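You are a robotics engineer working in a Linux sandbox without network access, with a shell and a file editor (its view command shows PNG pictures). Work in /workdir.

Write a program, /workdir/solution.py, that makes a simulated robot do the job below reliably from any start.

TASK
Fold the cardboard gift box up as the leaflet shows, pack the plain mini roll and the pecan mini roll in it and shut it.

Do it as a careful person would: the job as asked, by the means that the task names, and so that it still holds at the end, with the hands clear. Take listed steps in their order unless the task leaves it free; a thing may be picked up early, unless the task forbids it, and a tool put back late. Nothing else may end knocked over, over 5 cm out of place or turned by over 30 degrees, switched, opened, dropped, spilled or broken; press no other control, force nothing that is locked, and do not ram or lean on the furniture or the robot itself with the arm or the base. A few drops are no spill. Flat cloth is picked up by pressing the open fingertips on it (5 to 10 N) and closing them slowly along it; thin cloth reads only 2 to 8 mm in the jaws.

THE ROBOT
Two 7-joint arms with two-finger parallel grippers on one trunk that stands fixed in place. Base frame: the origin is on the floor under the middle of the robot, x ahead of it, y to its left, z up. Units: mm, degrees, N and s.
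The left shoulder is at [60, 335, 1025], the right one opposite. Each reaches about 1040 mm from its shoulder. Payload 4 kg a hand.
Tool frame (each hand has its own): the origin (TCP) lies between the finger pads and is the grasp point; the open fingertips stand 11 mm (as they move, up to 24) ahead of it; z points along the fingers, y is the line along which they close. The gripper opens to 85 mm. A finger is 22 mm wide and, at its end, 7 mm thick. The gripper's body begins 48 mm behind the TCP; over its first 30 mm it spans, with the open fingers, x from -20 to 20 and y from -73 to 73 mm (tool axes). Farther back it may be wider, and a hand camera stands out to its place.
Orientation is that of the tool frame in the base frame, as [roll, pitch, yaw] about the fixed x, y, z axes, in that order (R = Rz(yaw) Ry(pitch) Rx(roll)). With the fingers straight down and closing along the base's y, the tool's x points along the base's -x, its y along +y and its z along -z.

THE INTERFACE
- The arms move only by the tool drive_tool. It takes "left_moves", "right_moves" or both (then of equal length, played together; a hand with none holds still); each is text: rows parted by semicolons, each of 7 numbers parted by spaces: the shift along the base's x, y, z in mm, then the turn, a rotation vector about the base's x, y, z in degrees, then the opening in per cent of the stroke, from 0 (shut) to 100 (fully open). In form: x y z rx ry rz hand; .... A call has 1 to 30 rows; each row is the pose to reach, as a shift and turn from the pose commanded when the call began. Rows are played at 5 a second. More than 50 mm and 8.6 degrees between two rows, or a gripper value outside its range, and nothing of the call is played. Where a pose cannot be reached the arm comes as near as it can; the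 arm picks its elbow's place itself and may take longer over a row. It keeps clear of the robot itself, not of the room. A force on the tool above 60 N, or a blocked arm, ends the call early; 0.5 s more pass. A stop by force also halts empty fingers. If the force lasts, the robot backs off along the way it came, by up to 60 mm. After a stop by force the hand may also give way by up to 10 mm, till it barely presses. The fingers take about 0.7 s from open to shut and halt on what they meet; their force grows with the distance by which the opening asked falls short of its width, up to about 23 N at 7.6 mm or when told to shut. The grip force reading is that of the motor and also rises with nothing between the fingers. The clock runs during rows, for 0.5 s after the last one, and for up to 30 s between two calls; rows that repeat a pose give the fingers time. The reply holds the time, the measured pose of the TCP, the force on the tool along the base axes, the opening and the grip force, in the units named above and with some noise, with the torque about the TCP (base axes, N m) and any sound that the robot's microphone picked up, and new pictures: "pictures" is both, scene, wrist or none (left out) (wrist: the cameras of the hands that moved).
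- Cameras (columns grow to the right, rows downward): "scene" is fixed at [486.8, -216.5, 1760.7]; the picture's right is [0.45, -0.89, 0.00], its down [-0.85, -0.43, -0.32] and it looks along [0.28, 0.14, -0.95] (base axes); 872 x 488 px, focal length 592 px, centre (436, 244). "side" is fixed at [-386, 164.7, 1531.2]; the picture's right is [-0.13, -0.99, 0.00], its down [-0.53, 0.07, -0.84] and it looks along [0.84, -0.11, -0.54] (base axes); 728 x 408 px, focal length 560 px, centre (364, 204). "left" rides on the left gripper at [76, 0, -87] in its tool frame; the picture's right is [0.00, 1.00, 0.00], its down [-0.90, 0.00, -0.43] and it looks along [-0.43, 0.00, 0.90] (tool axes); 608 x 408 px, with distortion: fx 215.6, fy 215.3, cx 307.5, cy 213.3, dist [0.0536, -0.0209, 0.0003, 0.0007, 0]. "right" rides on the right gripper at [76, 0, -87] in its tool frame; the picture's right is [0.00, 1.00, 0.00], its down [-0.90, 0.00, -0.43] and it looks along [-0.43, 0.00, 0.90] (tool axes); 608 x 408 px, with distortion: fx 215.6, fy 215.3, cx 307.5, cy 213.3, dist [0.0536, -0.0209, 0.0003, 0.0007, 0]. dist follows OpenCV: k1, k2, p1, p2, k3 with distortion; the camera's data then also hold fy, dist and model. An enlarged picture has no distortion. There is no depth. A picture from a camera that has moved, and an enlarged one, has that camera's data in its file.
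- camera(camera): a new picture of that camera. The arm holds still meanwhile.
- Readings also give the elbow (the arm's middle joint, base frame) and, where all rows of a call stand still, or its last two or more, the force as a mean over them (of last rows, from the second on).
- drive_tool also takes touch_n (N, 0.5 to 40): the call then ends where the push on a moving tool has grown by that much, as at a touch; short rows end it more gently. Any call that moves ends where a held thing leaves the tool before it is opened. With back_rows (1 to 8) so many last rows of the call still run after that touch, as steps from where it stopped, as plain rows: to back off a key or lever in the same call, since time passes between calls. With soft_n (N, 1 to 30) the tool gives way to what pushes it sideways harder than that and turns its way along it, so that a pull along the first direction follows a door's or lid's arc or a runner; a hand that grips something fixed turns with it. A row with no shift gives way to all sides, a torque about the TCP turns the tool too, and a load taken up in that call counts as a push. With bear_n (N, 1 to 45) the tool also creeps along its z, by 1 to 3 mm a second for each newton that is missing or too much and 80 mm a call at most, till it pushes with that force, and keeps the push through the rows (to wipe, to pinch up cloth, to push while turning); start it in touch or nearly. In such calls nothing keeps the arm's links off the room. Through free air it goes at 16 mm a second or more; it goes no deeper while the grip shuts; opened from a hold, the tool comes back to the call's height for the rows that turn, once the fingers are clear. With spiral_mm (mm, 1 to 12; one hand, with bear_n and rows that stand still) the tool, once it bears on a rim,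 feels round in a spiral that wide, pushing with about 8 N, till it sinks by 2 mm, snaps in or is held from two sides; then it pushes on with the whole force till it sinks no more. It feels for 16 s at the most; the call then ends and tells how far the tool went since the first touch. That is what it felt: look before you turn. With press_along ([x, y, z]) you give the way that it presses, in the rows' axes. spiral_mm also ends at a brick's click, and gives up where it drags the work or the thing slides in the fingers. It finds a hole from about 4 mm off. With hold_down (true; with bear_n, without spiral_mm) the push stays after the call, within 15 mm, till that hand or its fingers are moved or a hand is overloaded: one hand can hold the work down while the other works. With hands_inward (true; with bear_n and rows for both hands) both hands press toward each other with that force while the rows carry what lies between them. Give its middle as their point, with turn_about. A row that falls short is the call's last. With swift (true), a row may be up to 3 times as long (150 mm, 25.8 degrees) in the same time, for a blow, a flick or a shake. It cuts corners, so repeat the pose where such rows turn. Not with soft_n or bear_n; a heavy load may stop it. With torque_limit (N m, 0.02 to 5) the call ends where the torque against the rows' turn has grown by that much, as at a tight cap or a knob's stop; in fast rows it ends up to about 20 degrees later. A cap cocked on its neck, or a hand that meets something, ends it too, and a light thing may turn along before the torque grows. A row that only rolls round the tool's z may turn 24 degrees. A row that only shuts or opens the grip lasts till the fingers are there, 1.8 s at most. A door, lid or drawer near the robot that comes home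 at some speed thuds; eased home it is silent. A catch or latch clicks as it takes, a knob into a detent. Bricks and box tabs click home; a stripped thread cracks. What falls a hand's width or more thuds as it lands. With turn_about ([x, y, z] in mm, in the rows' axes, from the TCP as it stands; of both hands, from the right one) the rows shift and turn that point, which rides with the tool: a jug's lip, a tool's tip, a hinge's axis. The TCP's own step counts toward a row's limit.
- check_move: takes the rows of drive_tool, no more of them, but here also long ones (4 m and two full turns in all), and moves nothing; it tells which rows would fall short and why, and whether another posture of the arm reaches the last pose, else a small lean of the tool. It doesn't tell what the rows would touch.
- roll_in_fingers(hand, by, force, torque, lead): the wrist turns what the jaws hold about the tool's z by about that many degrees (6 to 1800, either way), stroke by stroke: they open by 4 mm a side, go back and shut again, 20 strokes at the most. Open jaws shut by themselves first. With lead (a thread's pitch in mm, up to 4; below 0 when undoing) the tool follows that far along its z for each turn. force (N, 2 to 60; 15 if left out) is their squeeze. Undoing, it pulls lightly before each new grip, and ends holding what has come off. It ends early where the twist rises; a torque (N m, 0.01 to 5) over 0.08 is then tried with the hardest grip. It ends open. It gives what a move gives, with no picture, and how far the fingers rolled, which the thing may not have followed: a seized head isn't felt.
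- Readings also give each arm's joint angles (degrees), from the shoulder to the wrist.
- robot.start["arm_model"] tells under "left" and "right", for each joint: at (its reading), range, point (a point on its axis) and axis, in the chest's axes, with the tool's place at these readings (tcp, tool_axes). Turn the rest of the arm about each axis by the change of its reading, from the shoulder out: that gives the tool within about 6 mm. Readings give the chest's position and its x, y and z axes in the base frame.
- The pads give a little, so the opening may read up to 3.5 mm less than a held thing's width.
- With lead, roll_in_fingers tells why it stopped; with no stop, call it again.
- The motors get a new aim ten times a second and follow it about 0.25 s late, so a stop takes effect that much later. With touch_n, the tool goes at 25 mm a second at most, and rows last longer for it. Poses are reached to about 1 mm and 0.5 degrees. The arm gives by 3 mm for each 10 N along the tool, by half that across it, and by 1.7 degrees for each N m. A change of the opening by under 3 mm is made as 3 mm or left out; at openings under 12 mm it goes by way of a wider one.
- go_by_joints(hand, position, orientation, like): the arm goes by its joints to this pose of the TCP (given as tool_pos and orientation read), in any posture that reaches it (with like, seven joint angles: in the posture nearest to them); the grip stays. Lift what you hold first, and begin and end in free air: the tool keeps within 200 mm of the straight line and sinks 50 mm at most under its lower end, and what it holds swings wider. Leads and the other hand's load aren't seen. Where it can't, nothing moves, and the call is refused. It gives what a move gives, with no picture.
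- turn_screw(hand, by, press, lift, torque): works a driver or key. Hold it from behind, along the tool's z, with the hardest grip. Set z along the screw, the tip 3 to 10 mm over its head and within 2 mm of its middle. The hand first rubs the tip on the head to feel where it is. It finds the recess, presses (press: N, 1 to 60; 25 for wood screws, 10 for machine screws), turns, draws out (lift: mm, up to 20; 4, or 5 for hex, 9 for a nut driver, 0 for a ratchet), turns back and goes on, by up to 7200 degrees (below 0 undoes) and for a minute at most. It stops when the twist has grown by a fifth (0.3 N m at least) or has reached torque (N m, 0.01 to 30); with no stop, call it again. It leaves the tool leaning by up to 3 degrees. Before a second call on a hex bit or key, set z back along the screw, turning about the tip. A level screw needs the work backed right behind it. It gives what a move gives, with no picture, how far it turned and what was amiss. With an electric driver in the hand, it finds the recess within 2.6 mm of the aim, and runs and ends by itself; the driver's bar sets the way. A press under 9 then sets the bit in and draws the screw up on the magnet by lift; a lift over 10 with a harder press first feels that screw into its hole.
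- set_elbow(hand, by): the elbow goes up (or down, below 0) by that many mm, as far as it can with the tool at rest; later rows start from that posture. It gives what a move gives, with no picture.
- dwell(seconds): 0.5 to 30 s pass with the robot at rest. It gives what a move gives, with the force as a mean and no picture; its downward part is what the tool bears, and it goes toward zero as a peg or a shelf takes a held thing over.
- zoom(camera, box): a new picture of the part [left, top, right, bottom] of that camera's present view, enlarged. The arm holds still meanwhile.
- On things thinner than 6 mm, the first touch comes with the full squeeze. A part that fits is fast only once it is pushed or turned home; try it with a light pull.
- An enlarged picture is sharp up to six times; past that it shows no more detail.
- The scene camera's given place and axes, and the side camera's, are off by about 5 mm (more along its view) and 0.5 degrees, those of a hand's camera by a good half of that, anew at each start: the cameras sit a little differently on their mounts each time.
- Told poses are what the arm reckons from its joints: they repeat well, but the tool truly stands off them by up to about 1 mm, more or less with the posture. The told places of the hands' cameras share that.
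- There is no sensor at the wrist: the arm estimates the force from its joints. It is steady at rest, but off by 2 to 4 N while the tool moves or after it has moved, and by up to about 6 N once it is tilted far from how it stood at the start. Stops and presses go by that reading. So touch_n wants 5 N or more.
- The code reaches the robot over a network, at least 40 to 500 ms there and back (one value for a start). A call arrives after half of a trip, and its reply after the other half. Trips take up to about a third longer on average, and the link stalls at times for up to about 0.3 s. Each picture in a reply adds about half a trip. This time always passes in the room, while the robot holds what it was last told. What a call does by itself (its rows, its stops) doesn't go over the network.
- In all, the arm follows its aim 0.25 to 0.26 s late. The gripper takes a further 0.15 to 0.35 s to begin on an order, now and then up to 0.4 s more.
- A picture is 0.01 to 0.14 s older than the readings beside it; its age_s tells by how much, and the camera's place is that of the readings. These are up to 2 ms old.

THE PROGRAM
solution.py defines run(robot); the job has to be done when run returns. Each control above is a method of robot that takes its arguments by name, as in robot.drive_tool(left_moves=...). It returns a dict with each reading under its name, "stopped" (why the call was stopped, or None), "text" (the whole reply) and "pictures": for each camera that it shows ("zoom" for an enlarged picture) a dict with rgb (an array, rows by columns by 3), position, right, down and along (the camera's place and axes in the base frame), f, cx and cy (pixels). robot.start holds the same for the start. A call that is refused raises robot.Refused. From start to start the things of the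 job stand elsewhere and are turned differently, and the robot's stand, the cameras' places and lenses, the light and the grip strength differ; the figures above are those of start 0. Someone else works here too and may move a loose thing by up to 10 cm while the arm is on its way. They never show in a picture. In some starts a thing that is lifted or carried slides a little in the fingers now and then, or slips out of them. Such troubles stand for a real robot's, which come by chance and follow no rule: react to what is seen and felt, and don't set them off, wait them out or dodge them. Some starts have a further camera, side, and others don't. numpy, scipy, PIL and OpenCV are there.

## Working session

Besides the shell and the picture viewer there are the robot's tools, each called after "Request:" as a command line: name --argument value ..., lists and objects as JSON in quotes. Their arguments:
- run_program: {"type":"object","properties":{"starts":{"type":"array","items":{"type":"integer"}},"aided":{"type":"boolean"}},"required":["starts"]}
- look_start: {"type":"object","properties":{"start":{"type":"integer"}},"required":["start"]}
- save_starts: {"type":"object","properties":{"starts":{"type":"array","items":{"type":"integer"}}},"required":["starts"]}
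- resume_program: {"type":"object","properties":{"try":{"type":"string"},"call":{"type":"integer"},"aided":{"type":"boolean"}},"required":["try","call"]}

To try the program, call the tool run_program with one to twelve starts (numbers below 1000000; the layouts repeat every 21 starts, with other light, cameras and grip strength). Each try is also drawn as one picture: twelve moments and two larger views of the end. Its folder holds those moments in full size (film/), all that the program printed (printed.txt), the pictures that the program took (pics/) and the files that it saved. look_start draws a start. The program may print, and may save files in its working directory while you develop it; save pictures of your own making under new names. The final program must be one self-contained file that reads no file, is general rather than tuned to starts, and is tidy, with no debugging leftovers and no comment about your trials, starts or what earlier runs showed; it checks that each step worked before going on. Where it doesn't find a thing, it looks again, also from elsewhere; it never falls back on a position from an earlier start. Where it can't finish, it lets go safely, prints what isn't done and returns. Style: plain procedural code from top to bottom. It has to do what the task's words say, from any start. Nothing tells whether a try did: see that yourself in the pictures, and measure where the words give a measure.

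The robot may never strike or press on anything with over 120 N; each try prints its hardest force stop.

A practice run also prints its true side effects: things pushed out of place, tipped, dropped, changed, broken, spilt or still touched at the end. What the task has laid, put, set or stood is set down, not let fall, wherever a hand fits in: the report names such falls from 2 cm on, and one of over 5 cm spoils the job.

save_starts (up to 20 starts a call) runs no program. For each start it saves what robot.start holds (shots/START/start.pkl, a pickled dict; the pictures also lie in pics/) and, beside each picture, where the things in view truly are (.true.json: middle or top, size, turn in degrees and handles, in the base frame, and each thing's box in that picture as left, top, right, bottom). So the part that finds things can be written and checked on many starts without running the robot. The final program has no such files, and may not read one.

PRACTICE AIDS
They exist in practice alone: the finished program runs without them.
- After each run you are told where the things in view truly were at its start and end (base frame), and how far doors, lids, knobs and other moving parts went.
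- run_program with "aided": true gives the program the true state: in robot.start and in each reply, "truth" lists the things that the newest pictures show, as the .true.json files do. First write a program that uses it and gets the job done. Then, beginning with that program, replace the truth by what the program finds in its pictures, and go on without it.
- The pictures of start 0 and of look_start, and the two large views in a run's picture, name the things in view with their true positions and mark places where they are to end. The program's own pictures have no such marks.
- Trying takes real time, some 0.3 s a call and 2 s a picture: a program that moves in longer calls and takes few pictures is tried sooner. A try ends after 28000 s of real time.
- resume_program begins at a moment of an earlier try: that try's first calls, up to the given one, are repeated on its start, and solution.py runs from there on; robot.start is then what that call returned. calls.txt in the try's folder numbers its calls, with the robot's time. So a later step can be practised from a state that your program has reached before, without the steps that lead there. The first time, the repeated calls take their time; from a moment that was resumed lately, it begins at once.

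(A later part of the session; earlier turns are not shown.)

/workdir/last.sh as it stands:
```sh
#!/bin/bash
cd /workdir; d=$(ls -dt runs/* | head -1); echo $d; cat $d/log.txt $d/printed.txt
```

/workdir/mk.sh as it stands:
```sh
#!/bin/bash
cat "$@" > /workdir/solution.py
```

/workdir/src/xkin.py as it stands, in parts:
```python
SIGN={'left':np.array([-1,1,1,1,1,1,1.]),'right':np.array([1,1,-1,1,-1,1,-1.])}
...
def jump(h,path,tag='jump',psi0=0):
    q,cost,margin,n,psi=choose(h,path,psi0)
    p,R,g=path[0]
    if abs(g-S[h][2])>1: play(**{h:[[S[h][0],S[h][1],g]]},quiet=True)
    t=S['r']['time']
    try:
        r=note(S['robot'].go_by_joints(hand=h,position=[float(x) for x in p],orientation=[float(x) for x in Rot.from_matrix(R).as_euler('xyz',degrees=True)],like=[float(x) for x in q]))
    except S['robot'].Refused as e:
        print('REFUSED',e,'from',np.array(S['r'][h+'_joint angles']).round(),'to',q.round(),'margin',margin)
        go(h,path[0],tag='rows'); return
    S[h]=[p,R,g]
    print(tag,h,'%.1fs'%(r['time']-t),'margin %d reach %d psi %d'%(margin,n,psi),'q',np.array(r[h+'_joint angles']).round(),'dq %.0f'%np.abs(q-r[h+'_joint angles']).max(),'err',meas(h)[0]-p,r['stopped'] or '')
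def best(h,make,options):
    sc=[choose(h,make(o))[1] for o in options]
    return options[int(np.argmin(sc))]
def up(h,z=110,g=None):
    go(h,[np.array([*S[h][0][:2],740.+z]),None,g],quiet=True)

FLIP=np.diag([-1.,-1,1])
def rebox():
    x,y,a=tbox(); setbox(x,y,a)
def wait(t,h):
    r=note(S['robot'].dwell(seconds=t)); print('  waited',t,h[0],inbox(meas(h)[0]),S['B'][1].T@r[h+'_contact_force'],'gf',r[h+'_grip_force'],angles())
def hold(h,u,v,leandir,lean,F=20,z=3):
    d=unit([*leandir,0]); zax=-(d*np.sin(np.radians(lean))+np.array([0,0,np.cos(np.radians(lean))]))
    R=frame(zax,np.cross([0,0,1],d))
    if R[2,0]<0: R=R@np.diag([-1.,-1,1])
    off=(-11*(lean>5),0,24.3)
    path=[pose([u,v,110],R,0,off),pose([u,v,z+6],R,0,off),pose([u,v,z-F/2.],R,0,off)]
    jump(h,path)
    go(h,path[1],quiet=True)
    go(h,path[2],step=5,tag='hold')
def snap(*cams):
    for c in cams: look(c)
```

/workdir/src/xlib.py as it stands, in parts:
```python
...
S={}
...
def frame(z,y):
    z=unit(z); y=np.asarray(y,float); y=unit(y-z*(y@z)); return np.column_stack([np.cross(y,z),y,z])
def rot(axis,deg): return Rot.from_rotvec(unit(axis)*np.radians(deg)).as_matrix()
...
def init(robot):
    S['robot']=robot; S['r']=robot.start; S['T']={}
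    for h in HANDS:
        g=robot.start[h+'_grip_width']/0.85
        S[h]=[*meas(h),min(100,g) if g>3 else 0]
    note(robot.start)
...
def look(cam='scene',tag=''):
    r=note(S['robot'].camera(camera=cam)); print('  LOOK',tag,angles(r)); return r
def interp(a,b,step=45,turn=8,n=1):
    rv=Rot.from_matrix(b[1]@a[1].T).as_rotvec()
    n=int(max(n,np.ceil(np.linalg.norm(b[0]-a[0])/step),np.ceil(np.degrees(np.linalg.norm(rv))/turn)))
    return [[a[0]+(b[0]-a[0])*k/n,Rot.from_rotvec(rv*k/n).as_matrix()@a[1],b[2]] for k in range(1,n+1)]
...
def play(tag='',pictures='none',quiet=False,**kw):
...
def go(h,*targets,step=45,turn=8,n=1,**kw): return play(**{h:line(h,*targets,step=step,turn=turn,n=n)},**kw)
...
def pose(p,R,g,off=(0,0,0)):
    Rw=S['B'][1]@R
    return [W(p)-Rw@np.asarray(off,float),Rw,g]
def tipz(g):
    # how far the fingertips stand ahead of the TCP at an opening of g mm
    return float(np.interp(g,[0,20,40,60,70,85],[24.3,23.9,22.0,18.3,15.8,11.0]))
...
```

```bash
cd /workdir && ./last.sh
```

```text
runs/022_start9
jump left 2.9s margin 54 reach 609 psi 0 q [ 33.  51.  -1.  70. -39.  62. 104.] dq 1 err [ 0.4 -0.1  0.1] 
hold t=7.5 | l tcp[ 1.2 49.9 28.1] err[ 1.1 -0.6 13.9] F[-5.2  2.5 20.6] w0.0 gf13.3   box(453 -201 741 y-28 t0)
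  LOOK  box(453 -201 741 y-28 t0)
jump right 3.8s margin 13 reach 375 psi 10 q [  52.   19.   27.  127.  -10.   34. -136.] dq 1 err [-0.7  0.5 -0.3] 
near t=15.7 | r tcp[-99.6 -30.2  18. ] err[-0.6  0.1  1.6] F[-1.9 -0.1  2.8] w70.7 gf1.3   box(453 -201 741 y-28 t0)
bear t=19.6 | r tcp[-78.5 -32.2  46.5] err[ 17.1 -11.6  -0.9] F[-8.  -2.1 -1. ] w71.7 gf3.4   box(460 -204 741 y-26 t0) LS=35
100 t=22.0 | r tcp[-44.1 -29.   65.4] err[0.3 0.9 3.4] F[-3.4  0.4  5. ] w72.3 gf2.6   box(460 -205 741 y-26 t0) LS=99
133 t=23.5 | r tcp[-21.  -28.7  49.9] err[ 0.4  1.2 -2. ] F[-4.4  1.8  0.2] w71.0 gf1.8   box(460 -205 741 y-26 t0) LS=134
  waited 5 r [-20.5 -28.9  50.3] [-3.5  1.1  0.2] gf 1.0 box(460 -205 741 y-26 t0) LS=134
back t=30.6 | r tcp[-73.8 -29.1  54.6] err[ 0.9  0.6 -2.6] F[-1.1  1.8  0.3] w70.4 gf0.1   box(460 -205 741 y-26 t0) LS=78
jump right 2.7s margin 36 reach 519 psi 0 q [   6.   37.    2.   91.   -4.   55. -118.] dq 2 err [-0.1  0.4 -0. ] 
near t=37.2 | r tcp[101.  -30.1  18.1] err[ 1.8 -0.9  1.7] F[0.4 1.2 1.8] w71.0 gf1.6   box(460 -204 741 y-26 t0) LS=78
bear t=41.1 | r tcp[ 75.1 -32.9  50. ] err[-22.8   7.8   2.6] F[ 6.3 -3.4  1.4] w73.0 gf5.1   box(453 -201 741 y-28 t0) RS=42 LS=78
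100 t=43.0 | r tcp[ 42.2 -27.8  60.4] err[-0.6  2.8 -1.6] F[-0.2 -0.1  2.8] w71.0 gf1.7   box(453 -201 741 y-28 t0) RS=103 LS=78
133 t=44.4 | r tcp[ 20.3 -29.4  51.5] err[-0.2  0.8 -0.4] F[-0.7  0.7  1.4] w71.0 gf0.9   box(453 -201 741 y-28 t0) RS=134 LS=78
  waited 5 r [ 20.  -29.5  51.6] [-1.4 -0.1  1.3] gf 0.6 box(453 -201 741 y-28 t0) RS=134 LS=78
back t=51.5 | r tcp[ 73.3 -29.7  56.2] err[-0.7  0.8 -1. ] F[-2.2 -0.7  0.4] w70.4 gf0.1   box(453 -201 741 y-28 t0) RS=78 LS=78
  LOOK  box(453 -201 741 y-28 t0) RS=78 LS=78
jump left 1.7s margin 46 reach 612 psi 0 q [ 19.  52.  -2.  69. -36.  69. 113.] dq 2 err [ 0.5  0.3 -0.1] 
hold t=59.2 | l tcp[  0.3 189.6  28.3] err[ 0.1 -0.5  9.1] F[-3.2  0.2 16.1] w0.0 gf13.3   box(453 -201 742 y-28 t0) RS=78
jump right 10.0s margin 31 reach 454 psi 0 q [ -1.  29.  -2. 105.   1.  46.  60.] dq 2 err [-0.1  0.2 -0.9] 
pinch t=73.4 | r tcp[ 86.7 -94.3  58.8] err[ 0.5 -0.4 -0.5] F[-0.5 -1.2  0. ] w3.2 gf18.3   box(455 -202 742 y-28 t0) RS=90
ear t=78.2 | r tcp[ 64.9 -27.7  58.6] err[-0.   0.  -0.7] F[-2.3  1.1 -1.1] w3.2 gf18.3   box(453 -202 742 y-28 t0) RFE=148 RS=90
  waited 4 r [ 64.8 -27.7  58.6] [-2.5  1.3 -1. ] gf 17.8 box(453 -202 742 y-28 t0) RFE=147 RS=90
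back t=85.4 | r tcp[ 48.2 -60.7  59. ] err[ 0.1 -0.  -0.3] F[-2.8 -0.6 -0.6] w3.2 gf18.2   box(454 -202 742 y-28 t0) RFE=86 RS=90
open t=87.0 | r tcp[ 48.  -60.7  59.1] err[-0.1  0.1 -0.2] F[-2.4  1.1 -1.3] w24.0 gf0.1   box(454 -202 742 y-28 t0) RFE=86 RS=78
jump right 7.0s margin 9 reach 362 psi 0 q [  20.   14.    2.  131.   -1.   35. -135.] dq 2 err [ 0.3  0.1 -0.9] 
pinch t=99.4 | r tcp[-85.7 -94.6  58.5] err[ 0.  -0.5 -0.8] F[-0.3 -1.8 -1.1] w3.2 gf18.4   box(453 -202 742 y-28 t0) LS=89
ear t=104.1 | r tcp[-64.1 -26.2  59.2] err[ 1.4  0.9 -0.1] F[-0.7  1.5 -0.4] w2.9 gf18.1   box(454 -203 742 y-28 t0) LFE=148 LID=1 LS=90 BW=-1 RFE=86
  waited 4 r [-64.3 -26.3  58.9] [-0.2  1.5 -0.5] gf 17.9 box(454 -203 742 y-28 t0) LFE=148 LID=1 LS=90 BW=-1 RFE=86
back t=111.3 | r tcp[-47.3 -60.7  58.7] err[ 0.7 -0.3 -0.6] F[-0.8  1.6  0.2] w2.9 gf18.1   box(453 -202 742 y-28 t0) LFE=86 LS=90 BW=-1 RFE=86
open t=113.2 | r tcp[-47.5 -60.7  58.8] err[ 0.5 -0.2 -0.5] F[-2.3  0.8 -1.7] w24.0 gf0.0   box(453 -202 742 y-28 t0) LFE=86 LS=78 BW=-1 RFE=86
jump right 5.0s margin 37 reach 565 psi 0 q [  17.   41.   -1.   80.    1.   58. -136.] dq 1 err [ 0.3 -0.5  0.2] 
pinch t=123.2 | r tcp[86.3 94.4 59.5] err[0.4 0.  0.2] F[-2.4  0.9 -1.1] w3.2 gf18.6   box(453 -202 742 y-28 t0) RS=88 RFE=86 LS=78 LFE=86
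ear t=127.9 | r tcp[65.  28.1 59.8] err[0.3 0.4 0.5] F[-1.8  1.7 -1.4] w3.2 gf17.8   box(453 -202 742 y-28 t0) RBE=148 RS=90 RFE=86 LFE=86 LS=78
  waited 4 r [65.2 28.2 59.9] [-2.3  1.7 -1.7] gf 18.4 box(453 -202 742 y-28 t0) RBE=148 RS=90 RFE=86 LFE=86 LS=78
back t=135.1 | r tcp[48.1 61.1 59.7] err[0.2 0.3 0.4] F[-2.3  0.3 -0.3] w3.2 gf17.8   box(453 -202 741 y-28 t0) RBE=86 RS=90 RFE=86 LS=78 LFE=86
open t=136.7 | r tcp[48.  61.  59.9] err[0.  0.3 0.6] F[-2.8  0.2 -1.2] w24.0 gf0.0   box(453 -202 742 y-28 t0) RBE=86 RS=78 RFE=86 LS=78 LFE=86
jump right 5.6s margin 30 reach 465 psi 0 q [ 34.  30.  -2. 103.   1.  47.  25.] dq 2 err [-0.3 -0.1  0.5] 
pinch t=147.1 | r tcp[-85.7  94.2  59.4] err[ 0.3 -0.1  0.1] F[-1.5 -0.4 -1.1] w3.2 gf18.2   box(453 -202 742 y-28 t0) LS=88 RBE=86 LFE=86 RS=78 RFE=86
ear t=151.8 | r tcp[-64.9  28.2  59.5] err[0.2 0.4 0.2] F[-2.8  2.2 -0.2] w2.9 gf18.2   box(453 -202 741 y-28 t0) LBE=148 LS=90 LFE=86 RBE=86 RFE=86 RS=78
  waited 4 r [-65.2  28.2  59.6] [-2.1  0.9 -0.9] gf 18.5 box(453 -202 742 y-28 t0) LBE=148 LS=90 LFE=86 RBE=86 RFE=86 RS=78
back t=158.9 | r tcp[-47.7  61.   59.3] err[0.4 0.1 0. ] F[-2.3  0.6 -0.9] w2.9 gf18.0   box(453 -202 742 y-28 t0) LBE=86 LS=90 RBE=86 LFE=86 RS=78 RFE=86
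open t=160.8 | r tcp[-48.   60.8  59.5] err[0.1 0.1 0.2] F[-2.3 -0.3 -1. ] w24.0 gf0.1   box(453 -202 742 y-28 t0) LBE=86 LS=78 RBE=86 LFE=86 RS=78 RFE=86
  LOOK  box(453 -202 742 y-28 t0) LBE=86 LS=78 RBE=86 LFE=86 RS=78 RFE=86
  LOOK  box(453 -202 742 y-28 t0) LBE=86 LS=78 RBE=86 LFE=86 RS=78 RFE=86
```

```bash
cd /workdir && ls runs/022_start9/film runs/022_start9/pics; tail -3 runs/022_start9/calls.txt
```

```text
runs/022_start9/film:
00_0s.png
01_8s.png
02_20s.png
03_34s.png
04_50s.png
05_61s.png
06_85s.png
07_104s.png
08_121s.png
09_135s.png
10_156s.png
11_164s.png

runs/022_start9/pics:
000_left.json
000_left.png
000_right.json
000_right.png
000_scene.json
000_scene.png
000_side.json
000_side.png
006_scene.json
006_scene.png
033_scene.json
033_scene.png
086_scene.json
086_scene.png
087_right.json
087_right.png
66 163.3 s drive_tool
67 163.5 s camera
68 163.7 s camera
```

View /workdir/runs/022_start9/film.png

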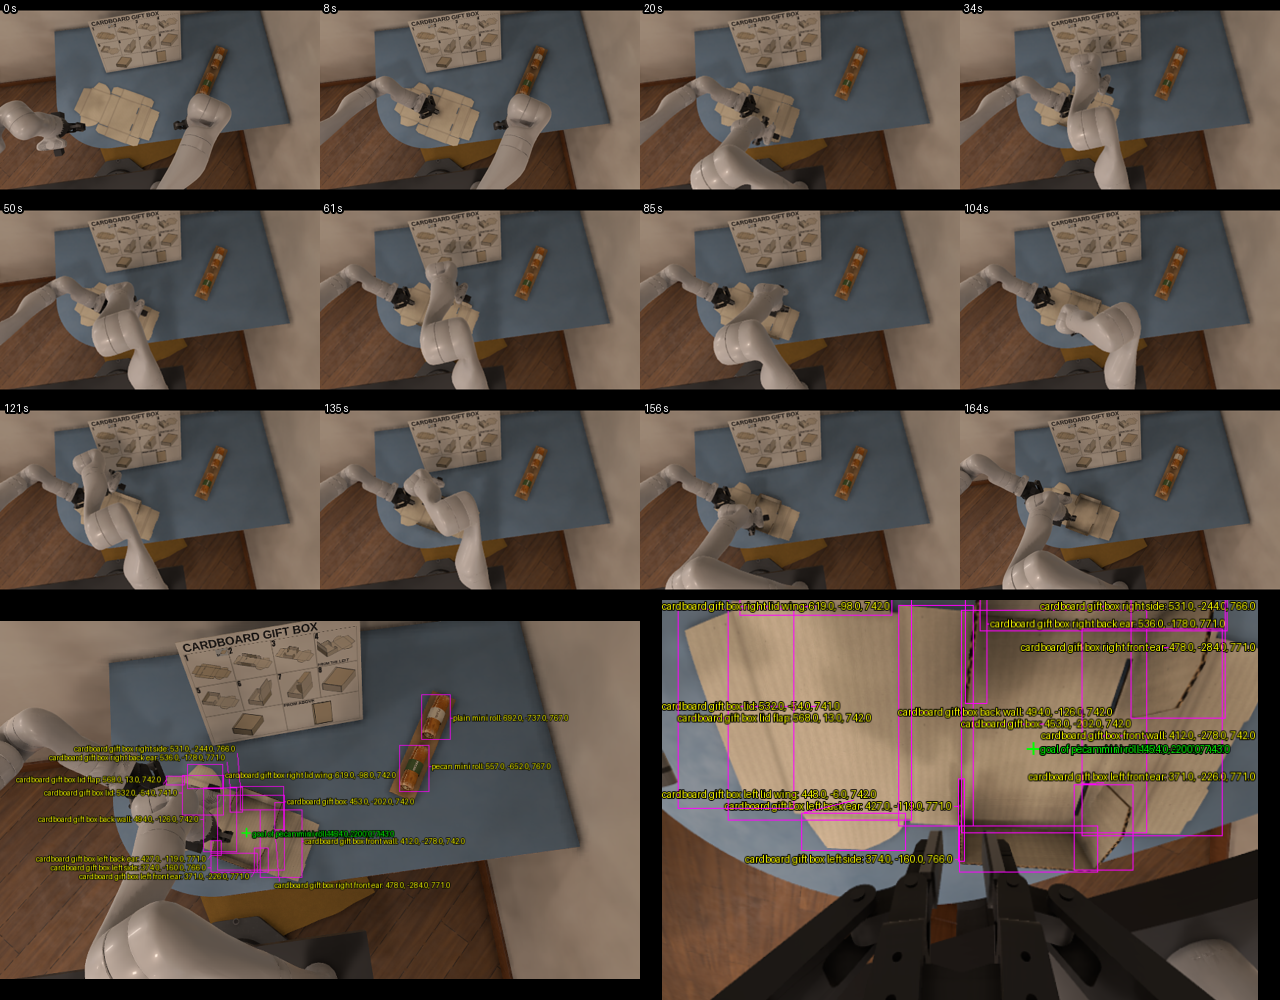

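```bash
cd /workdir && cat > src/e12.py <<'EOF'
def strip(fw,wt,iw,r=46.3,out=1.5):
    """(v,z) of a point on the outer face of the inner wall, and the wall's direction"""
    p=np.array([-61.6,1.5]); a=0
    for L,t in ((49,fw),(6.6,wt),(r,iw)):
        a+=np.radians(t); d=np.array([-np.cos(a),np.sin(a)]); p=p+L*d
    return p+out*np.array([-d[1],d[0]]),d
def run(robot):
    init(robot)
    h='right'
    go(h,[S[h][0]+[0,-150,30],None,None],quiet=True)
    look('scene'); rebox()
    hold('left',0,50,[0,1],35,F=25)
    w=70
    def make(f):
        R=rot([1,0,0],3.5)@frame([0,0,-1],[0,1,0])@f
        off=(0,-np.sign(R[1,1])*w/2,tipz(w))
        return lambda c: pose([0,c[0],c[1]],R,w/0.85,off)
    P=make(best(h,lambda f:[make(f)(c) for c in ([-168,100],[-168,0],[-90,80])],[np.eye(3),FLIP]))
    jump(h,[P(c) for c in ([-168,100],[-168,0],[-90,80])])
    go(h,P([-168,6]),quiet=True)
    go(h,P([-168,-1.5]),P([-158,-1.5]),n=2,tag='near')
    look('right')
    for f in (3,8,15,25,35,50,65):
        c,d=strip(f,f*.45,f*.45)
        go(h,P(c+[np.interp(f,[0,20,50],[7,6,3]),-np.interp(f,[0,50],[0,8])]),n=2,tag='f%d'%f)
    wait(3,h)
    go(h,P([-170,50]),tag='back')
    snap('right')
    up(h,150)
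EOF
./mk.sh src/xlib.py src/xkin.py src/e12.py
```

```text
(no output)
```

Request:
resume_program --try "022_start9" --call 68 --aided true

```text
start 9: the program ran to its end; ended at 191 s after 21 calls; force stops 0; side effects: gift box is still touched; picture: runs/023_start9/film.png
truly, at the start (base frame, mm): cardboard gift box middle [453.0, -201.0, 741.0], turned -28.0 degrees; plain mini roll middle [692.0, -737.0, 767.0], turned 148.0 degrees; cardboard gift box inside top [453.0, -199.0, 743.0], turned -28.0 degrees; pecan mini roll middle [557.0, -652.0, 767.0], turned 148.0 degrees; cardboard gift box left back ear middle [397.0, -74.0, 741.0], turned to 0.0 degrees (shut 90.0, open 0.0); cardboard gift box left lid wing middle [446.0, -5.0, 741.0], turned to 0.0 degrees (shut 90.0, open 0.0); cardboard gift box left side middle [356.0, -150.0, 741.0], turned to 0.0 degrees (shut 90.0, open 0.0); cardboard gift box back wall middle [493.0, -124.0, 741.0], turned to -0.0 degrees (shut 90.0, open 0.0); cardboard gift box lid middle [531.0, -53.0, 741.0], turned to -0.0 degrees (shut 90.0, open 0.0); cardboard gift box lid flap middle [566.0, 15.0, 741.0], turned to 0.0 degrees (shut 90.0, open 0.0); cardboard gift box inner wall middle [387.0, -326.0, 741.0], turned to -0.0 degrees (shut 90.0, open 0.0); cardboard gift box left front ear middle [316.0, -227.0, 741.0], turned to -0.0 degrees (shut 90.0, open 0.0); cardboard gift box wall top middle [399.0, -302.0, 741.0], turned to -0.0 degrees (shut 90.0, open 0.0); cardboard gift box right lid wing middle [618.0, -95.0, 741.0], turned to 0.0 degrees (shut 90.0, open 0.0); cardboard gift box front wall middle [412.0, -277.0, 741.0], turned to -0.0 degrees (shut 90.0, open 0.0); cardboard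 gift box right back ear middle [588.0, -175.0, 741.0], turned to 0.0 degrees (shut 90.0, open 0.0)
truly, at the end (base frame, mm): cardboard gift box middle [455.0, -202.0, 741.0], turned -29.0 degrees; plain mini roll middle [692.0, -737.0, 767.0], turned 148.0 degrees; cardboard gift box inside top [456.0, -201.0, 743.0], turned -29.0 degrees; pecan mini roll middle [557.0, -652.0, 767.0], turned 148.0 degrees; cardboard gift box back wall middle [497.0, -127.0, 742.0], turned to 0.2 degrees (shut 90.0, open 0.0); cardboard gift box left back ear middle [430.0, -119.0, 771.0], turned to 85.7 degrees (shut 90.0, open 0.0); cardboard gift box right back ear middle [539.0, -180.0, 771.0], turned to 86.0 degrees (shut 90.0, open 0.0); cardboard gift box left side middle [377.0, -159.0, 766.0], turned to 78.1 degrees (shut 90.0, open 0.0); cardboard gift box right side middle [533.0, -245.0, 766.0], turned to 78.1 degrees (shut 90.0, open 0.0); cardboard gift box lid middle [536.0, -56.0, 742.0], turned to -0.2 degrees (shut 90.0, open 0.0); cardboard gift box left front ear middle [373.0, -226.0, 772.0], turned to 85.7 degrees (shut 90.0, open 0.0); cardboard gift box right front ear middle [479.0, -285.0, 772.0], turned to 85.4 degrees (shut 90.0, open 0.0); cardboard gift box front wall middle [414.0, -278.0, 742.0], turned to 0.5 degrees (shut 90.0, open 0.0); cardboard gift box inner wall middle [387.0, -326.0, 742.0], turned to -1.4 degrees (shut 90.0, open 0.0); cardboard gift box wall top middle [400.0, -302.0, 742.0], turned to 1.4 degrees (shut 90.0, open 0.0); cardboard gift box left lid wing middle [452.0, -6.0, 742.0], turned to 0.1 degrees (shut 90.0, open 0.0)
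truly, parts that move: cardboard gift box left back ear turns from 90 (shut) to 0 (open) degrees: 0 at the start, -0.3 to 147.9 on the way, 85.7 at the end; cardboard gift box left lid wing turns from 90 (shut) to 0 (open) degrees: 0 at the start, 0 to 0.1 on the way, 0.1 at the end; cardboard gift box left side turns from 90 (shut) to 0 (open) degrees: 0 at the start, 0 to 134 on the way, 78.1 at the end; cardboard gift box back wall turns from 90 (shut) to 0 (open) degrees: -0 at the start, -1.1 to 0.4 on the way, 0.2 at the end; cardboard gift box lid turns from 90 (shut) to 0 (open) degrees: -0 at the start, -0.4 to 0.9 on the way, -0.2 at the end; cardboard gift box lid flap turns from 90 (shut) to 0 (open) degrees: 0 at the start, 0 to 0.2 on the way, 0.2 at the end; cardboard gift box inner wall turns from 90 (shut) to 0 (open) degrees: -0 at the start, -1.4 to 9.3 on the way, -1.4 at the end; cardboard gift box left front ear turns from 90 (shut) to 0 (open) degrees: -0 at the start, -0 to 148 on the way, 85.7 at the end
```

```bash
cd /workdir && ./last.sh
```

```text
runs/023_start9
  LOOK  box(453 -202 742 y-28 t0) RFE=86 LFE=86 RS=78 LBE=86
jump left 1.7s margin 54 reach 610 psi 0 q [ 33.  51.   0.  69. -40.  63. 105.] dq 1 err [-0.4  0.1 -0.4] 
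hold t=170.0 | l tcp[ 1.  54.6 28.1] err[ 0.8 -0.7 11.4] F[-5.5  2.9 17.7] w0.0 gf13.2   box(454 -203 741 y-28 t0) LBE=86 RBE=86 LS=78 RS=78 RFE=85 LFE=86
jump right 2.2s margin 14 reach 383 psi 0 q [ -1.  19.   0. 125.  -6.  34. -22.] dq 1 err [-0.4 -0.3  0.1] 
near t=176.4 | r tcp[   0.1 -128.8   17.3] err[-2.1 -4.2  0.9] F[ -1.1 -10.    1.9] w73.0 gf5.9   box(454 -203 741 y-28 t0) LBE=86 RBE=86 LFE=86 RFE=85 LS=78 RS=78
  LOOK  box(454 -203 741 y-28 t0) LBE=86 RBE=86 LFE=86 RFE=85 LS=78 RS=78
f3 t=177.8 | r tcp[  -0.9 -127.3   24.1] err[-3.  -3.9 -1. ] F[-1.5 -8.9 -1.2] w72.3 gf5.3   box(455 -202 741 y-29 t0) IW=2 WT=2 FW=2 LBE=86 RBE=86 LFE=86 RFE=85 LS=78 RS=78
f8 t=178.8 | r tcp[  -1.2 -125.    36.4] err[-2.9 -2.9 -0.6] F[-0.1 -7.7 -0.3] w72.3 gf4.2   box(455 -202 741 y-29 t0) IW=6 WT=6 FW=5 LBE=86 RBE=86 LFE=86 RFE=85 LS=78 RS=78
f15 t=179.9 | r tcp[  -0.8 -120.    52.7] err[-2.5 -2.9 -0.2] F[-0.9 -5.   1.2] w72.0 gf3.9   box(455 -202 741 y-29 t0) IW=9 WT=10 FW=11 LBE=86 RBE=86 LFE=86 RFE=85 LS=78 RS=78
f25 t=181.0 | r tcp[   0.  -104.1   73.4] err[0.1 0.1 0.3] F[-1.4  0.9 -0.8] w70.4 gf0.1   box(455 -202 741 y-29 t0) LBE=86 RBE=86 WT=1 IW=-1 LFE=86 RFE=85 LS=78 RS=78
f35 t=182.1 | r tcp[ -0.4 -86.7  89.4] err[-0.1  0.7  0.5] F[-2.2  1.6 -1.2] w70.4 gf0.1   box(455 -202 741 y-29 t0) LBE=86 RBE=86 LFE=86 RFE=85 WT=1 IW=-1 LS=78 RS=78
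f50 t=183.1 | r tcp[  0.  -55.1 101.6] err[0.2 0.4 0.1] F[-1.4  0.1 -0.2] w70.4 gf0.1   box(455 -202 741 y-29 t0) LBE=86 RBE=86 LFE=86 RFE=85 LS=78 RS=78 WT=1 IW=-1
f65 t=184.2 | r tcp[ -0.  -24.2 102.1] err[-1.7 -3.2  0.3] F[-1.4 -8.2  1.4] w69.1 gf0.0   box(455 -202 741 y-29 t0) LBE=86 RBE=86 LFE=86 RFE=85 LS=78 RS=78 WT=1
  waited 3 r [ -0.2 -24.  101.9] [-1.3 -8.2  0.9] gf 0.0 box(455 -202 741 y-29 t0) LBE=86 RBE=86 LFE=86 RFE=85 LS=78 RS=78 WT=1
back t=189.3 | r tcp[  -0.3 -135.6   68.1] err[-0.1  0.6  0.2] F[-1.3  0.2 -1.4] w70.4 gf0.2   box(455 -202 741 y-29 t0) LBE=86 RBE=86 IW=-1 WT=1 LFE=86 LS=78 RFE=85 RS=78
  LOOK  box(455 -202 741 y-29 t0) LBE=86 RBE=86 IW=-1 WT=1 LFE=86 RFE=85 LS=78 RS=78
```

```bash
cd /workdir && python3 - <<'EOF'
s=open('/workdir/src/xkin.py').read()
s=s.replace("def hold(h,u,v,leandir,lean,F=20,z=3):","def hold(h,u,v,leandir,lean,F=20,z=3,cam=1):").replace("if R[2,0]<0: R=R@np.diag([-1.,-1,1])\n    off=(-11*(lean>5),0,24.3)","if R[2,0]*cam<0: R=R@np.diag([-1.,-1,1])\n    off=(-11*cam*(lean>5),0,24.3)")
s=s.replace("""    if abs(g-S[h][2])>1: play(**{h:[[S[h][0],S[h][1],g]]},quiet=True)
""","""    if abs(g-S[h][2])>1: play(**{h:[[S[h][0],S[h][1],g]]},quiet=True)
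    d7=(q[6]-S['r'][h+'_joint angles'][6])*SIGN[h][6]
    if abs(d7)>40:
        k=int(abs(d7)/23)+1
        play(**{h:[[S[h][0],rot(S[h][1][:,2],d7*i/k)@S[h][1],g] for i in range(1,k+1)]},quiet=True)
""")
open('/workdir/src/xkin.py','w').write(s)
s=open('/workdir/src/e12.py').read()
i=s.index("    go(h,P([-168,-1.5])")
s=s[:i].replace("F=25)","F=30,cam=-1)")+'''    go(h,P([-168,-1.5]),P([-163,-1.5]),n=2,tag='near')
    inw=[float(t) for t in S['B'][1][:,1]]
    p=S[h][0]
    play(**{h:[[p+[0,0,z],S[h][1],S[h][2]] for z in (0,0,0,0,0,2,4,7,10,13,16,19,22,25,28,31,34,37,40)]},bear_n=15,press_along=inw,tag='bear')
    wait(3,h)
    go(h,[S[h][0]-25*np.array(inw),None,None],tag='back')
    up(h,110)
    rebox()
    R=frame([0,0,-1],[-1,0,0]); assert R[1,0]<0
    Q=lambda c: pose([0,c[0]-11,c[1]],R,0,(0,0,24.3))
    jump(h,[Q(c) for c in ([-172,100],[-172,5],[-63,35])])
    go(h,Q([-172,4]),quiet=True)
    for f,i in ((0,8),(5,12),(12,15),(22,18),(35,20),(50,20)):
        c,d=strip(f,i,i)
        go(h,Q(c+[3,-14]),n=2,tag='f%d'%f)
    go(h,Q([-75,55]),tag='a')
    go(h,Q([-62,42]),tag='upright')
    wait(3,h)
    snap('right')
    go(h,Q([-62,70]),Q([-62,88]),tag='slide')
    for t in (20,45,70,90,110,130,150,165,180):
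        c,d=strip(90,t/2,t/2,r=36)
        n=np.array([-d[1],d[0]])*-1
        c=c+2*1.5*n
        go(h,Q(c+[11*(1+np.clip(-n[0]*-6,-1,1)),0]),n=2,tag='t%d'%t)
    go(h,Q([-56+22,14]),n=3,tag='home')
    go(h,Q([-40+22,14]),n=3,tag='off')
    up(h,120); up('left',130)
    snap('right')
'''
s=s.replace("return p+out*np.array([-d[1],d[0]]),d","return p+out*np.array([-d[1],d[0]]),d").replace("""        n=np.array([-d[1],d[0]])*-1
        c=c+2*1.5*n
        go(h,Q(c+[11*(1+np.clip(-n[0]*-6,-1,1)),0]),n=2,tag='t%d'%t)""","""        n=np.array([-d[1],d[0]])
        go(h,Q(c+[11*(1+np.clip((t-90)/50,-1,1))+1,0]),n=2,tag='t%d'%t)""")
open('/workdir/src/e12.py','w').write(s)
EOF
./mk.sh src/xlib.py src/xkin.py src/e12.py
```

```text
(no output)
```

Request:
resume_program --try "022_start9" --call 68 --aided true

```text
start 9: the program ran to its end; ended at 234 s after 42 calls; force stops 0; side effects: none; picture: runs/024_start9/film.png
truly, at the start (base frame, mm): cardboard gift box middle [453.0, -201.0, 741.0], turned -28.0 degrees; plain mini roll middle [692.0, -737.0, 767.0], turned 148.0 degrees; cardboard gift box inside top [453.0, -199.0, 743.0], turned -28.0 degrees; pecan mini roll middle [557.0, -652.0, 767.0], turned 148.0 degrees; cardboard gift box left back ear middle [397.0, -74.0, 741.0], turned to 0.0 degrees (shut 90.0, open 0.0); cardboard gift box left lid wing middle [446.0, -5.0, 741.0], turned to 0.0 degrees (shut 90.0, open 0.0); cardboard gift box left side middle [356.0, -150.0, 741.0], turned to 0.0 degrees (shut 90.0, open 0.0); cardboard gift box back wall middle [493.0, -124.0, 741.0], turned to -0.0 degrees (shut 90.0, open 0.0); cardboard gift box lid middle [531.0, -53.0, 741.0], turned to -0.0 degrees (shut 90.0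, open 0.0); cardboard gift box lid flap middle [566.0, 15.0, 741.0], turned to 0.0 degrees (shut 90.0, open 0.0); cardboard gift box inner wall middle [387.0, -326.0, 741.0], turned to -0.0 degrees (shut 90.0, open 0.0); cardboard gift box left front ear middle [316.0, -227.0, 741.0], turned to -0.0 degrees (shut 90.0, open 0.0); cardboard gift box wall top middle [399.0, -302.0, 741.0], turned to -0.0 degrees (shut 90.0, open 0.0); cardboard gift box right lid wing middle [618.0, -95.0, 741.0], turned to 0.0 degrees (shut 90.0, open 0.0); cardboard gift box front wall middle [412.0, -277.0, 741.0], turned to -0.0 degrees (shut 90.0, open 0.0); cardboard gift box right back ear middle [588.0, -175.0, 741.0], turned to 0.0 degrees (shut 90.0, open 0.0)
truly, at the end (base frame, mm): cardboard gift box middle [455.0, -201.0, 742.0], turned -30.0 degrees; plain mini roll middle [692.0, -737.0, 767.0], turned 148.0 degrees; cardboard gift box inside top [456.0, -200.0, 743.0], turned -30.0 degrees; pecan mini roll middle [557.0, -652.0, 767.0], turned 148.0 degrees; cardboard gift box right front ear middle [478.0, -284.0, 772.0], turned to 85.5 degrees (shut 90.0, open 0.0); cardboard gift box left front ear middle [372.0, -224.0, 772.0], turned to 85.8 degrees (shut 90.0, open 0.0); cardboard gift box left back ear middle [431.0, -118.0, 771.0], turned to 85.6 degrees (shut 90.0, open 0.0); cardboard gift box inner wall middle [399.0, -300.0, 782.0], turned to 1.1 degrees (shut 90.0, open 0.0); cardboard gift box right back ear middle [539.0, -180.0, 771.0], turned to 85.9 degrees (shut 90.0, open 0.0); cardboard gift box front wall middle [413.0, -276.0, 746.0], turned to 11.6 degrees (shut 90.0, open 0.0); cardboard gift box right side middle [533.0, -245.0, 766.0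], turned to 77.8 degrees (shut 90.0, open 0.0); cardboard gift box back wall middle [498.0, -126.0, 742.0], turned to 0.1 degrees (shut 90.0, open 0.0); cardboard gift box wall top middle [401.0, -297.0, 755.0], turned to 70.4 degrees (shut 90.0, open 0.0); cardboard gift box left side middle [378.0, -157.0, 766.0], turned to 77.8 degrees (shut 90.0, open 0.0); cardboard gift box lid middle [538.0, -56.0, 742.0], turned to -0.2 degrees (shut 90.0, open 0.0); cardboard gift box left lid wing middle [455.0, -5.0, 742.0], turned to 0.1 degrees (shut 90.0, open 0.0)
truly, parts that move: cardboard gift box left back ear turns from 90 (shut) to 0 (open) degrees: 0 at the start, 0 to 85.7 on the way, 85.6 at the end; cardboard gift box left lid wing turns from 90 (shut) to 0 (open) degrees: 0 at the start, 0 to 0.1 on the way, 0.1 at the end; cardboard gift box left side turns from 90 (shut) to 0 (open) degrees: 0 at the start, 0 to 78.1 on the way, 77.8 at the end; cardboard gift box back wall turns from 90 (shut) to 0 (open) degrees: -0 at the start, -0 to 0.3 on the way, 0.1 at the end; cardboard gift box lid turns from 90 (shut) to 0 (open) degrees: -0 at the start, -0.3 to -0 on the way, -0.2 at the end; cardboard gift box lid flap turns from 90 (shut) to 0 (open) degrees: 0 at the start, 0 to 0.2 on the way, 0.2 at the end; cardboard gift box inner wall turns from 90 (shut) to 0 (open) degrees: -0 at the start, -1.9 to 14.8 on the way, 1.1 at the end; cardboard gift box left front ear turns from 90 (shut) to 0 (open) degrees: -0 at the start, -0 to 93.8 on the way, 85.8 at the end
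```

```bash
cd /workdir && ./last.sh | sed 's/[LR]BE=86//g'
```

```text
runs/024_start9
  LOOK  box(453 -202 742 y-28 t0) RFE=86 LFE=86 RS=78 
jump left 11.1s margin 34 reach 610 psi 0 q [ 33.  51.  -0.  69. 140. -63. 105.] dq 1 err [-0.4  0.2  0.3] 
hold t=179.5 | l tcp[ 1.  54.3 28.1] err[ 0.6 -1.  13.9] F[-4.3  2.3 22. ] w0.0 gf13.2   box(454 -203 741 y-28 t0)   LS=78 RS=78 RFE=85 LFE=86
jump right 2.2s margin 14 reach 383 psi 0 q [ -1.  19.   0. 125.  -5.  34. -22.] dq 1 err [-0.2  0.  -0. ] 
near t=186.1 | r tcp[   0.1 -130.1   17.9] err[-0.5 -1.   1.5] F[-1.4 -2.3  2.4] w71.0 gf2.1   box(454 -203 741 y-28 t0)   LFE=86 RFE=85 LS=78 RS=78
bear t=190.6 | r tcp[  -1.7 -112.7   56.7] err[ 6.1 15.2  0.3] F[-4.3 -8.5  0.7] w73.0 gf5.7   box(457 -200 741 y-29 t0) IW=14 WT=18 FW=8   LFE=86 RFE=85 LS=78 RS=78
  waited 3 r [  -1.6 -112.3   56.9] [-4.2 -7.8  0.7] gf 4.9 box(457 -200 741 y-29 t0) IW=14 WT=20 FW=7   LFE=86 RFE=85 LS=78 RS=78
back t=195.1 | r tcp[  -0.1 -132.6   57.2] err[3.8 3.8 0.5] F[-2.6  1.8 -1.3] w70.4 gf0.0   box(457 -200 741 y-29 t0) IW=-1 WT=5   RFE=85 LFE=86 LS=78 RS=78
jump right 3.9s margin 12 reach 376 psi 0 q [  -4.   17.    2.  127.   -1.   36. -112.] dq 3 err [-0.1  0.2  0.6] 
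f0 t=206.3 | r tcp[  -0.5 -175.7   24. ] err[-3.2 -4.7 -0. ] F[ -1.7 -11.   -0.3] w0.0 gf13.0   box(457 -202 741 y-29 t0) IW=-2   WT=4 LS=78 RS=78 LFE=86 RFE=85
f5 t=207.4 | r tcp[  -1.5 -171.9   39.3] err[-4.3 -4.5  0.2] F[ -1.2 -11.5  -0.2] w0.0 gf12.9   box(457 -201 741 y-30 t0) IW=6   WT=13 LS=78 RS=78 LFE=86 RFE=85
f12 t=208.5 | r tcp[  -1.4 -163.1   56.3] err[-3.4 -3.1  1.4] F[-4.4 -8.9  3.7] w0.0 gf12.8   box(457 -201 741 y-30 t0) IW=15   WT=26 LS=78 RS=78 LFE=86 RFE=85
f22 t=209.6 | r tcp[  -1.5 -147.7   73.4] err[-2.1 -0.8  0.5] F[-2.3 -5.   1.7] w0.0 gf13.0   box(457 -201 741 y-30 t0) IW=15   WT=44 FW=4 LS=78 RS=78 LFE=86 RFE=85
f35 t=210.7 | r tcp[  -1.2 -128.2   89.5] err[-1.7 -0.5 -0.1] F[-2.1 -2.3 -1.6] w0.0 gf13.4   box(457 -201 741 y-30 t0) IW=14   WT=54 FW=16 LS=78 RS=78 LFE=86 RFE=85
f50 t=211.8 | r tcp[  -0.8 -106.2  101.9] err[-1.4 -0.7  0.1] F[-1.8 -2.5  0.8] w0.0 gf13.4   box(457 -201 741 y-30 t0) IW=12   WT=58 FW=31 LFE=86 RFE=85 LS=78 RS=78
a t=212.6 | r tcp[  0.3 -85.6  79.8] err[0.5 0.2 0.5] F[-1.3 -1.6  3.2] w0.0 gf13.7   box(457 -201 741 y-30 t0) IW=11   WT=103 FW=19 LFE=86 RFE=85 LS=78 RS=78
upright t=213.5 | r tcp[ -0.3 -73.7  66.9] err[-0.5 -0.4  0.6] F[-1.3 -1.5  0.9] w0.0 gf12.8   box(457 -201 741 y-30 t0) IW=10 WT=124 FW=18   LFE=94 RFE=94 LS=78 RS=78
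  waited 3 r [ -0.3 -73.6  67.2] [-1.8 -1.6  0.9] gf 13.0 box(457 -201 741 y-30 t0) IW=10 WT=124 FW=18   LFE=94 RFE=94 LS=78 RS=78
  LOOK  box(457 -201 741 y-30 t0) IW=10 WT=124 FW=18   LFE=94 RFE=94 LS=78 RS=78
slide t=218.5 | r tcp[  0.2 -73.  112.9] err[ 0.2 -0.   0.6] F[-1.3  0.5 -1.4] w0.0 gf16.7   box(457 -201 741 y-30 t0)   IW=1 LFE=86 RFE=86 WT=70 LS=78 RS=78 FW=12
t20 t=219.5 | r tcp[  0.3 -59.1 116.5] err[0.5 0.2 0.9] F[-1.   0.5 -1.5] w0.0 gf16.1   box(457 -201 741 y-30 t0)   IW=1 LFE=86 RFE=86 LS=78 RS=78 FW=12 WT=70
t45 t=220.6 | r tcp[ -0.2 -44.  107.2] err[-0.3 -0.3 -0.2] F[-0.6 -0.5 -1. ] w0.0 gf16.8   box(457 -201 741 y-30 t0)   IW=1 LFE=86 RFE=86 LS=78 RS=78 FW=12 WT=70
t70 t=221.7 | r tcp[ -0.3 -27.4  94. ] err[-0.1  0.6  0.1] F[-0.7  0.1 -0.5] w0.0 gf16.8   box(457 -201 741 y-30 t0)   LFE=86 RFE=86 IW=1 LS=78 RS=78 FW=12 WT=70
t90 t=222.8 | r tcp[ -0.2 -19.6  80.5] err[ 0.   0.4 -0.5] F[-3.   0.9  0.4] w0.0 gf15.8   box(457 -201 741 y-30 t0)   LFE=86 RFE=86 FW=12 IW=1 LS=78 RS=78 WT=70
t110 t=223.9 | r tcp[  0.1 -16.4  67.9] err[0.1 0.  0.2] F[-1.   0.5 -1.3] w0.0 gf16.4   box(457 -201 741 y-30 t0)   LFE=86 RFE=86 FW=12 LS=78 IW=1 RS=78 WT=70
t130 t=224.9 | r tcp[  0.  -17.3  55.7] err[ 0.  -0.   0.1] F[-2.   0.9 -0.6] w0.0 gf16.7   box(457 -201 741 y-30 t0)   LFE=86 RFE=86 FW=12 LS=78 RS=78 IW=1 WT=70
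t150 t=226.0 | r tcp[ -0.4 -24.3  45.7] err[-0.5 -0.2 -0.4] F[-1.5  1.4 -0.7] w0.0 gf16.4   box(457 -201 741 y-30 t0)   LFE=86 RFE=86 FW=12 IW=1 WT=70 LS=78 RS=78
t165 t=227.1 | r tcp[ -0.  -32.6  41.6] err[-0.2 -0.3  0.3] F[-0.8  1.2 -0.9] w0.0 gf16.1   box(457 -202 741 y-30 t0)   FW=12 LFE=86 RFE=86 IW=1 WT=70 LS=78 RS=78
t180 t=228.2 | r tcp[ -0.1 -40.9  39. ] err[0.2 0.5 0.2] F[-1.   0.8 -1.5] w0.0 gf16.6   box(457 -202 741 y-30 t0) FW=12   LFE=86 RFE=86 IW=1 WT=70 LS=78 RS=78
home t=229.5 | r tcp[ -0.3 -45.2  38.4] err[-0.3 -0.   0.1] F[-0.5  0.3 -1.7] w0.0 gf15.9   box(457 -202 741 y-30 t0) FW=12 LFE=86   RFE=86 IW=1 WT=70 LS=78 RS=78
off t=230.8 | r tcp[  0.1 -29.   38.2] err[ 0.1 -0.  -0.1] F[-2.2 -0.6 -0.7] w0.0 gf16.9   box(457 -202 741 y-30 t0)   FW=12 LFE=86 RFE=86 WT=70 IW=1 LS=78 RS=78
  LOOK  box(455 -201 742 y-30 t0) RFE=86 LFE=86  IW=1  FW=12 RS=78 WT=70 LS=78
```

```bash
cd /workdir && python3 - <<'EOF'
s=open('/workdir/src/e12.py').read()
s=s.replace("28,31,34,37,40)","28,31,34,37,40,43,46,49,52)")
i=s.index("    go(h,Q([-172,4])")
s=s[:i]+'''    go(h,Q([-172,6]),quiet=True)
    def C(a,c=96): return Q([-61.6-c*np.cos(np.radians(a)),1.5+c*np.sin(np.radians(a))-13])
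    go(h,C(10.5),tag='c10')
    for a in (25,40,55,75):
        go(h,C(a-7),C(a),tag='c%d'%a)
    go(h,Q([-62,85]),tag='a')
    go(h,Q([-39,86]),tag='upright')
    wait(3,h)
    snap('right')
    for wt,iw,r in ((40,14,38),(60,14,38),(76,14,38),(92,20,36),(92,40,33),(92,60,33),(90,75,34),(90,90,35)):
        c,d=strip(90,wt,iw,r=r); t=wt+iw
        go(h,Q(c+[11*(1+np.clip((t-90)/20,-1,1))+(1 if t<170 else -1),0]),n=2,tag='t%d'%t)
    go(h,Q([-60+22,14]),n=3,tag='home')
    go(h,Q([-40+22,14]),n=3,tag='off')
    up(h,120); up('left',130)
    snap('right')
'''
open('/workdir/src/e12.py','w').write(s)
EOF
./mk.sh src/xlib.py src/xkin.py src/e12.py
```

```text
(no output)
```

Request:
resume_program --try "022_start9" --call 68 --aided true

```text
start 9: the program ran to its end; ended at 230 s after 39 calls; force stops 0; side effects: none; picture: runs/025_start9/film.png
truly, at the start (base frame, mm): cardboard gift box middle [453.0, -201.0, 741.0], turned -28.0 degrees; plain mini roll middle [692.0, -737.0, 767.0], turned 148.0 degrees; cardboard gift box inside top [453.0, -199.0, 743.0], turned -28.0 degrees; pecan mini roll middle [557.0, -652.0, 767.0], turned 148.0 degrees; cardboard gift box left back ear middle [397.0, -74.0, 741.0], turned to 0.0 degrees (shut 90.0, open 0.0); cardboard gift box left lid wing middle [446.0, -5.0, 741.0], turned to 0.0 degrees (shut 90.0, open 0.0); cardboard gift box left side middle [356.0, -150.0, 741.0], turned to 0.0 degrees (shut 90.0, open 0.0); cardboard gift box back wall middle [493.0, -124.0, 741.0], turned to -0.0 degrees (shut 90.0, open 0.0); cardboard gift box lid middle [531.0, -53.0, 741.0], turned to -0.0 degrees (shut 90.0, open 0.0); cardboard gift box lid flap middle [566.0, 15.0, 741.0],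 turned to 0.0 degrees (shut 90.0, open 0.0); cardboard gift box inner wall middle [387.0, -326.0, 741.0], turned to -0.0 degrees (shut 90.0, open 0.0); cardboard gift box left front ear middle [316.0, -227.0, 741.0], turned to -0.0 degrees (shut 90.0, open 0.0); cardboard gift box wall top middle [399.0, -302.0, 741.0], turned to -0.0 degrees (shut 90.0, open 0.0); cardboard gift box right lid wing middle [618.0, -95.0, 741.0], turned to 0.0 degrees (shut 90.0, open 0.0); cardboard gift box front wall middle [412.0, -277.0, 741.0], turned to -0.0 degrees (shut 90.0, open 0.0); cardboard gift box right back ear middle [588.0, -175.0, 741.0], turned to 0.0 degrees (shut 90.0, open 0.0)
truly, at the end (base frame, mm): cardboard gift box middle [455.0, -203.0, 742.0], turned -30.0 degrees; plain mini roll middle [692.0, -737.0, 767.0], turned 148.0 degrees; cardboard gift box inside top [456.0, -201.0, 743.0], turned -30.0 degrees; pecan mini roll middle [557.0, -652.0, 767.0], turned 148.0 degrees; cardboard gift box inner wall middle [418.0, -267.0, 800.0], turned to 57.8 degrees (shut 90.0, open 0.0); cardboard gift box wall top middle [409.0, -284.0, 783.0], turned to 36.4 degrees (shut 90.0, open 0.0); cardboard gift box front wall middle [417.0, -270.0, 760.0], turned to 49.9 degrees (shut 90.0, open 0.0); cardboard gift box right front ear middle [478.0, -285.0, 771.0], turned to 85.5 degrees (shut 90.0, open 0.0); cardboard gift box left front ear middle [373.0, -225.0, 772.0], turned to 85.8 degrees (shut 90.0, open 0.0); cardboard gift box left back ear middle [431.0, -120.0, 771.0], turned to 85.6 degrees (shut 90.0, open 0.0); cardboard gift box right back ear middle [539.0, -181.0, 771.0], turned to 85.9 degrees (shut 90.0, open 0.0); cardboard gift box right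 side middle [532.0, -247.0, 766.0], turned to 78.1 degrees (shut 90.0, open 0.0); cardboard gift box back wall middle [498.0, -128.0, 742.0], turned to 0.2 degrees (shut 90.0, open 0.0); cardboard gift box left side middle [377.0, -159.0, 766.0], turned to 78.1 degrees (shut 90.0, open 0.0); cardboard gift box lid middle [537.0, -57.0, 742.0], turned to -0.3 degrees (shut 90.0, open 0.0); cardboard gift box left lid wing middle [454.0, -7.0, 742.0], turned to 0.1 degrees (shut 90.0, open 0.0)
truly, parts that move: cardboard gift box left back ear turns from 90 (shut) to 0 (open) degrees: 0 at the start, 0 to 85.7 on the way, 85.6 at the end; cardboard gift box left lid wing turns from 90 (shut) to 0 (open) degrees: 0 at the start, 0 to 0.1 on the way, 0.1 at the end; cardboard gift box left side turns from 90 (shut) to 0 (open) degrees: 0 at the start, 0 to 88.2 on the way, 78.1 at the end; cardboard gift box back wall turns from 90 (shut) to 0 (open) degrees: -0 at the start, -0 to 0.4 on the way, 0.2 at the end; cardboard gift box lid turns from 90 (shut) to 0 (open) degrees: -0 at the start, -0.5 to -0 on the way, -0.3 at the end; cardboard gift box lid flap turns from 90 (shut) to 0 (open) degrees: 0 at the start, 0 to 0.2 on the way, 0.2 at the end; cardboard gift box inner wall turns from 90 (shut) to 0 (open) degrees: -0 at the start, -1.5 to 111.6 on the way, 57.8 at the end; cardboard gift box left front ear turns from 90 (shut) to 0 (open) degrees: -0 at the start, -0 to 106.6 on the way, 85.8 at the end
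```

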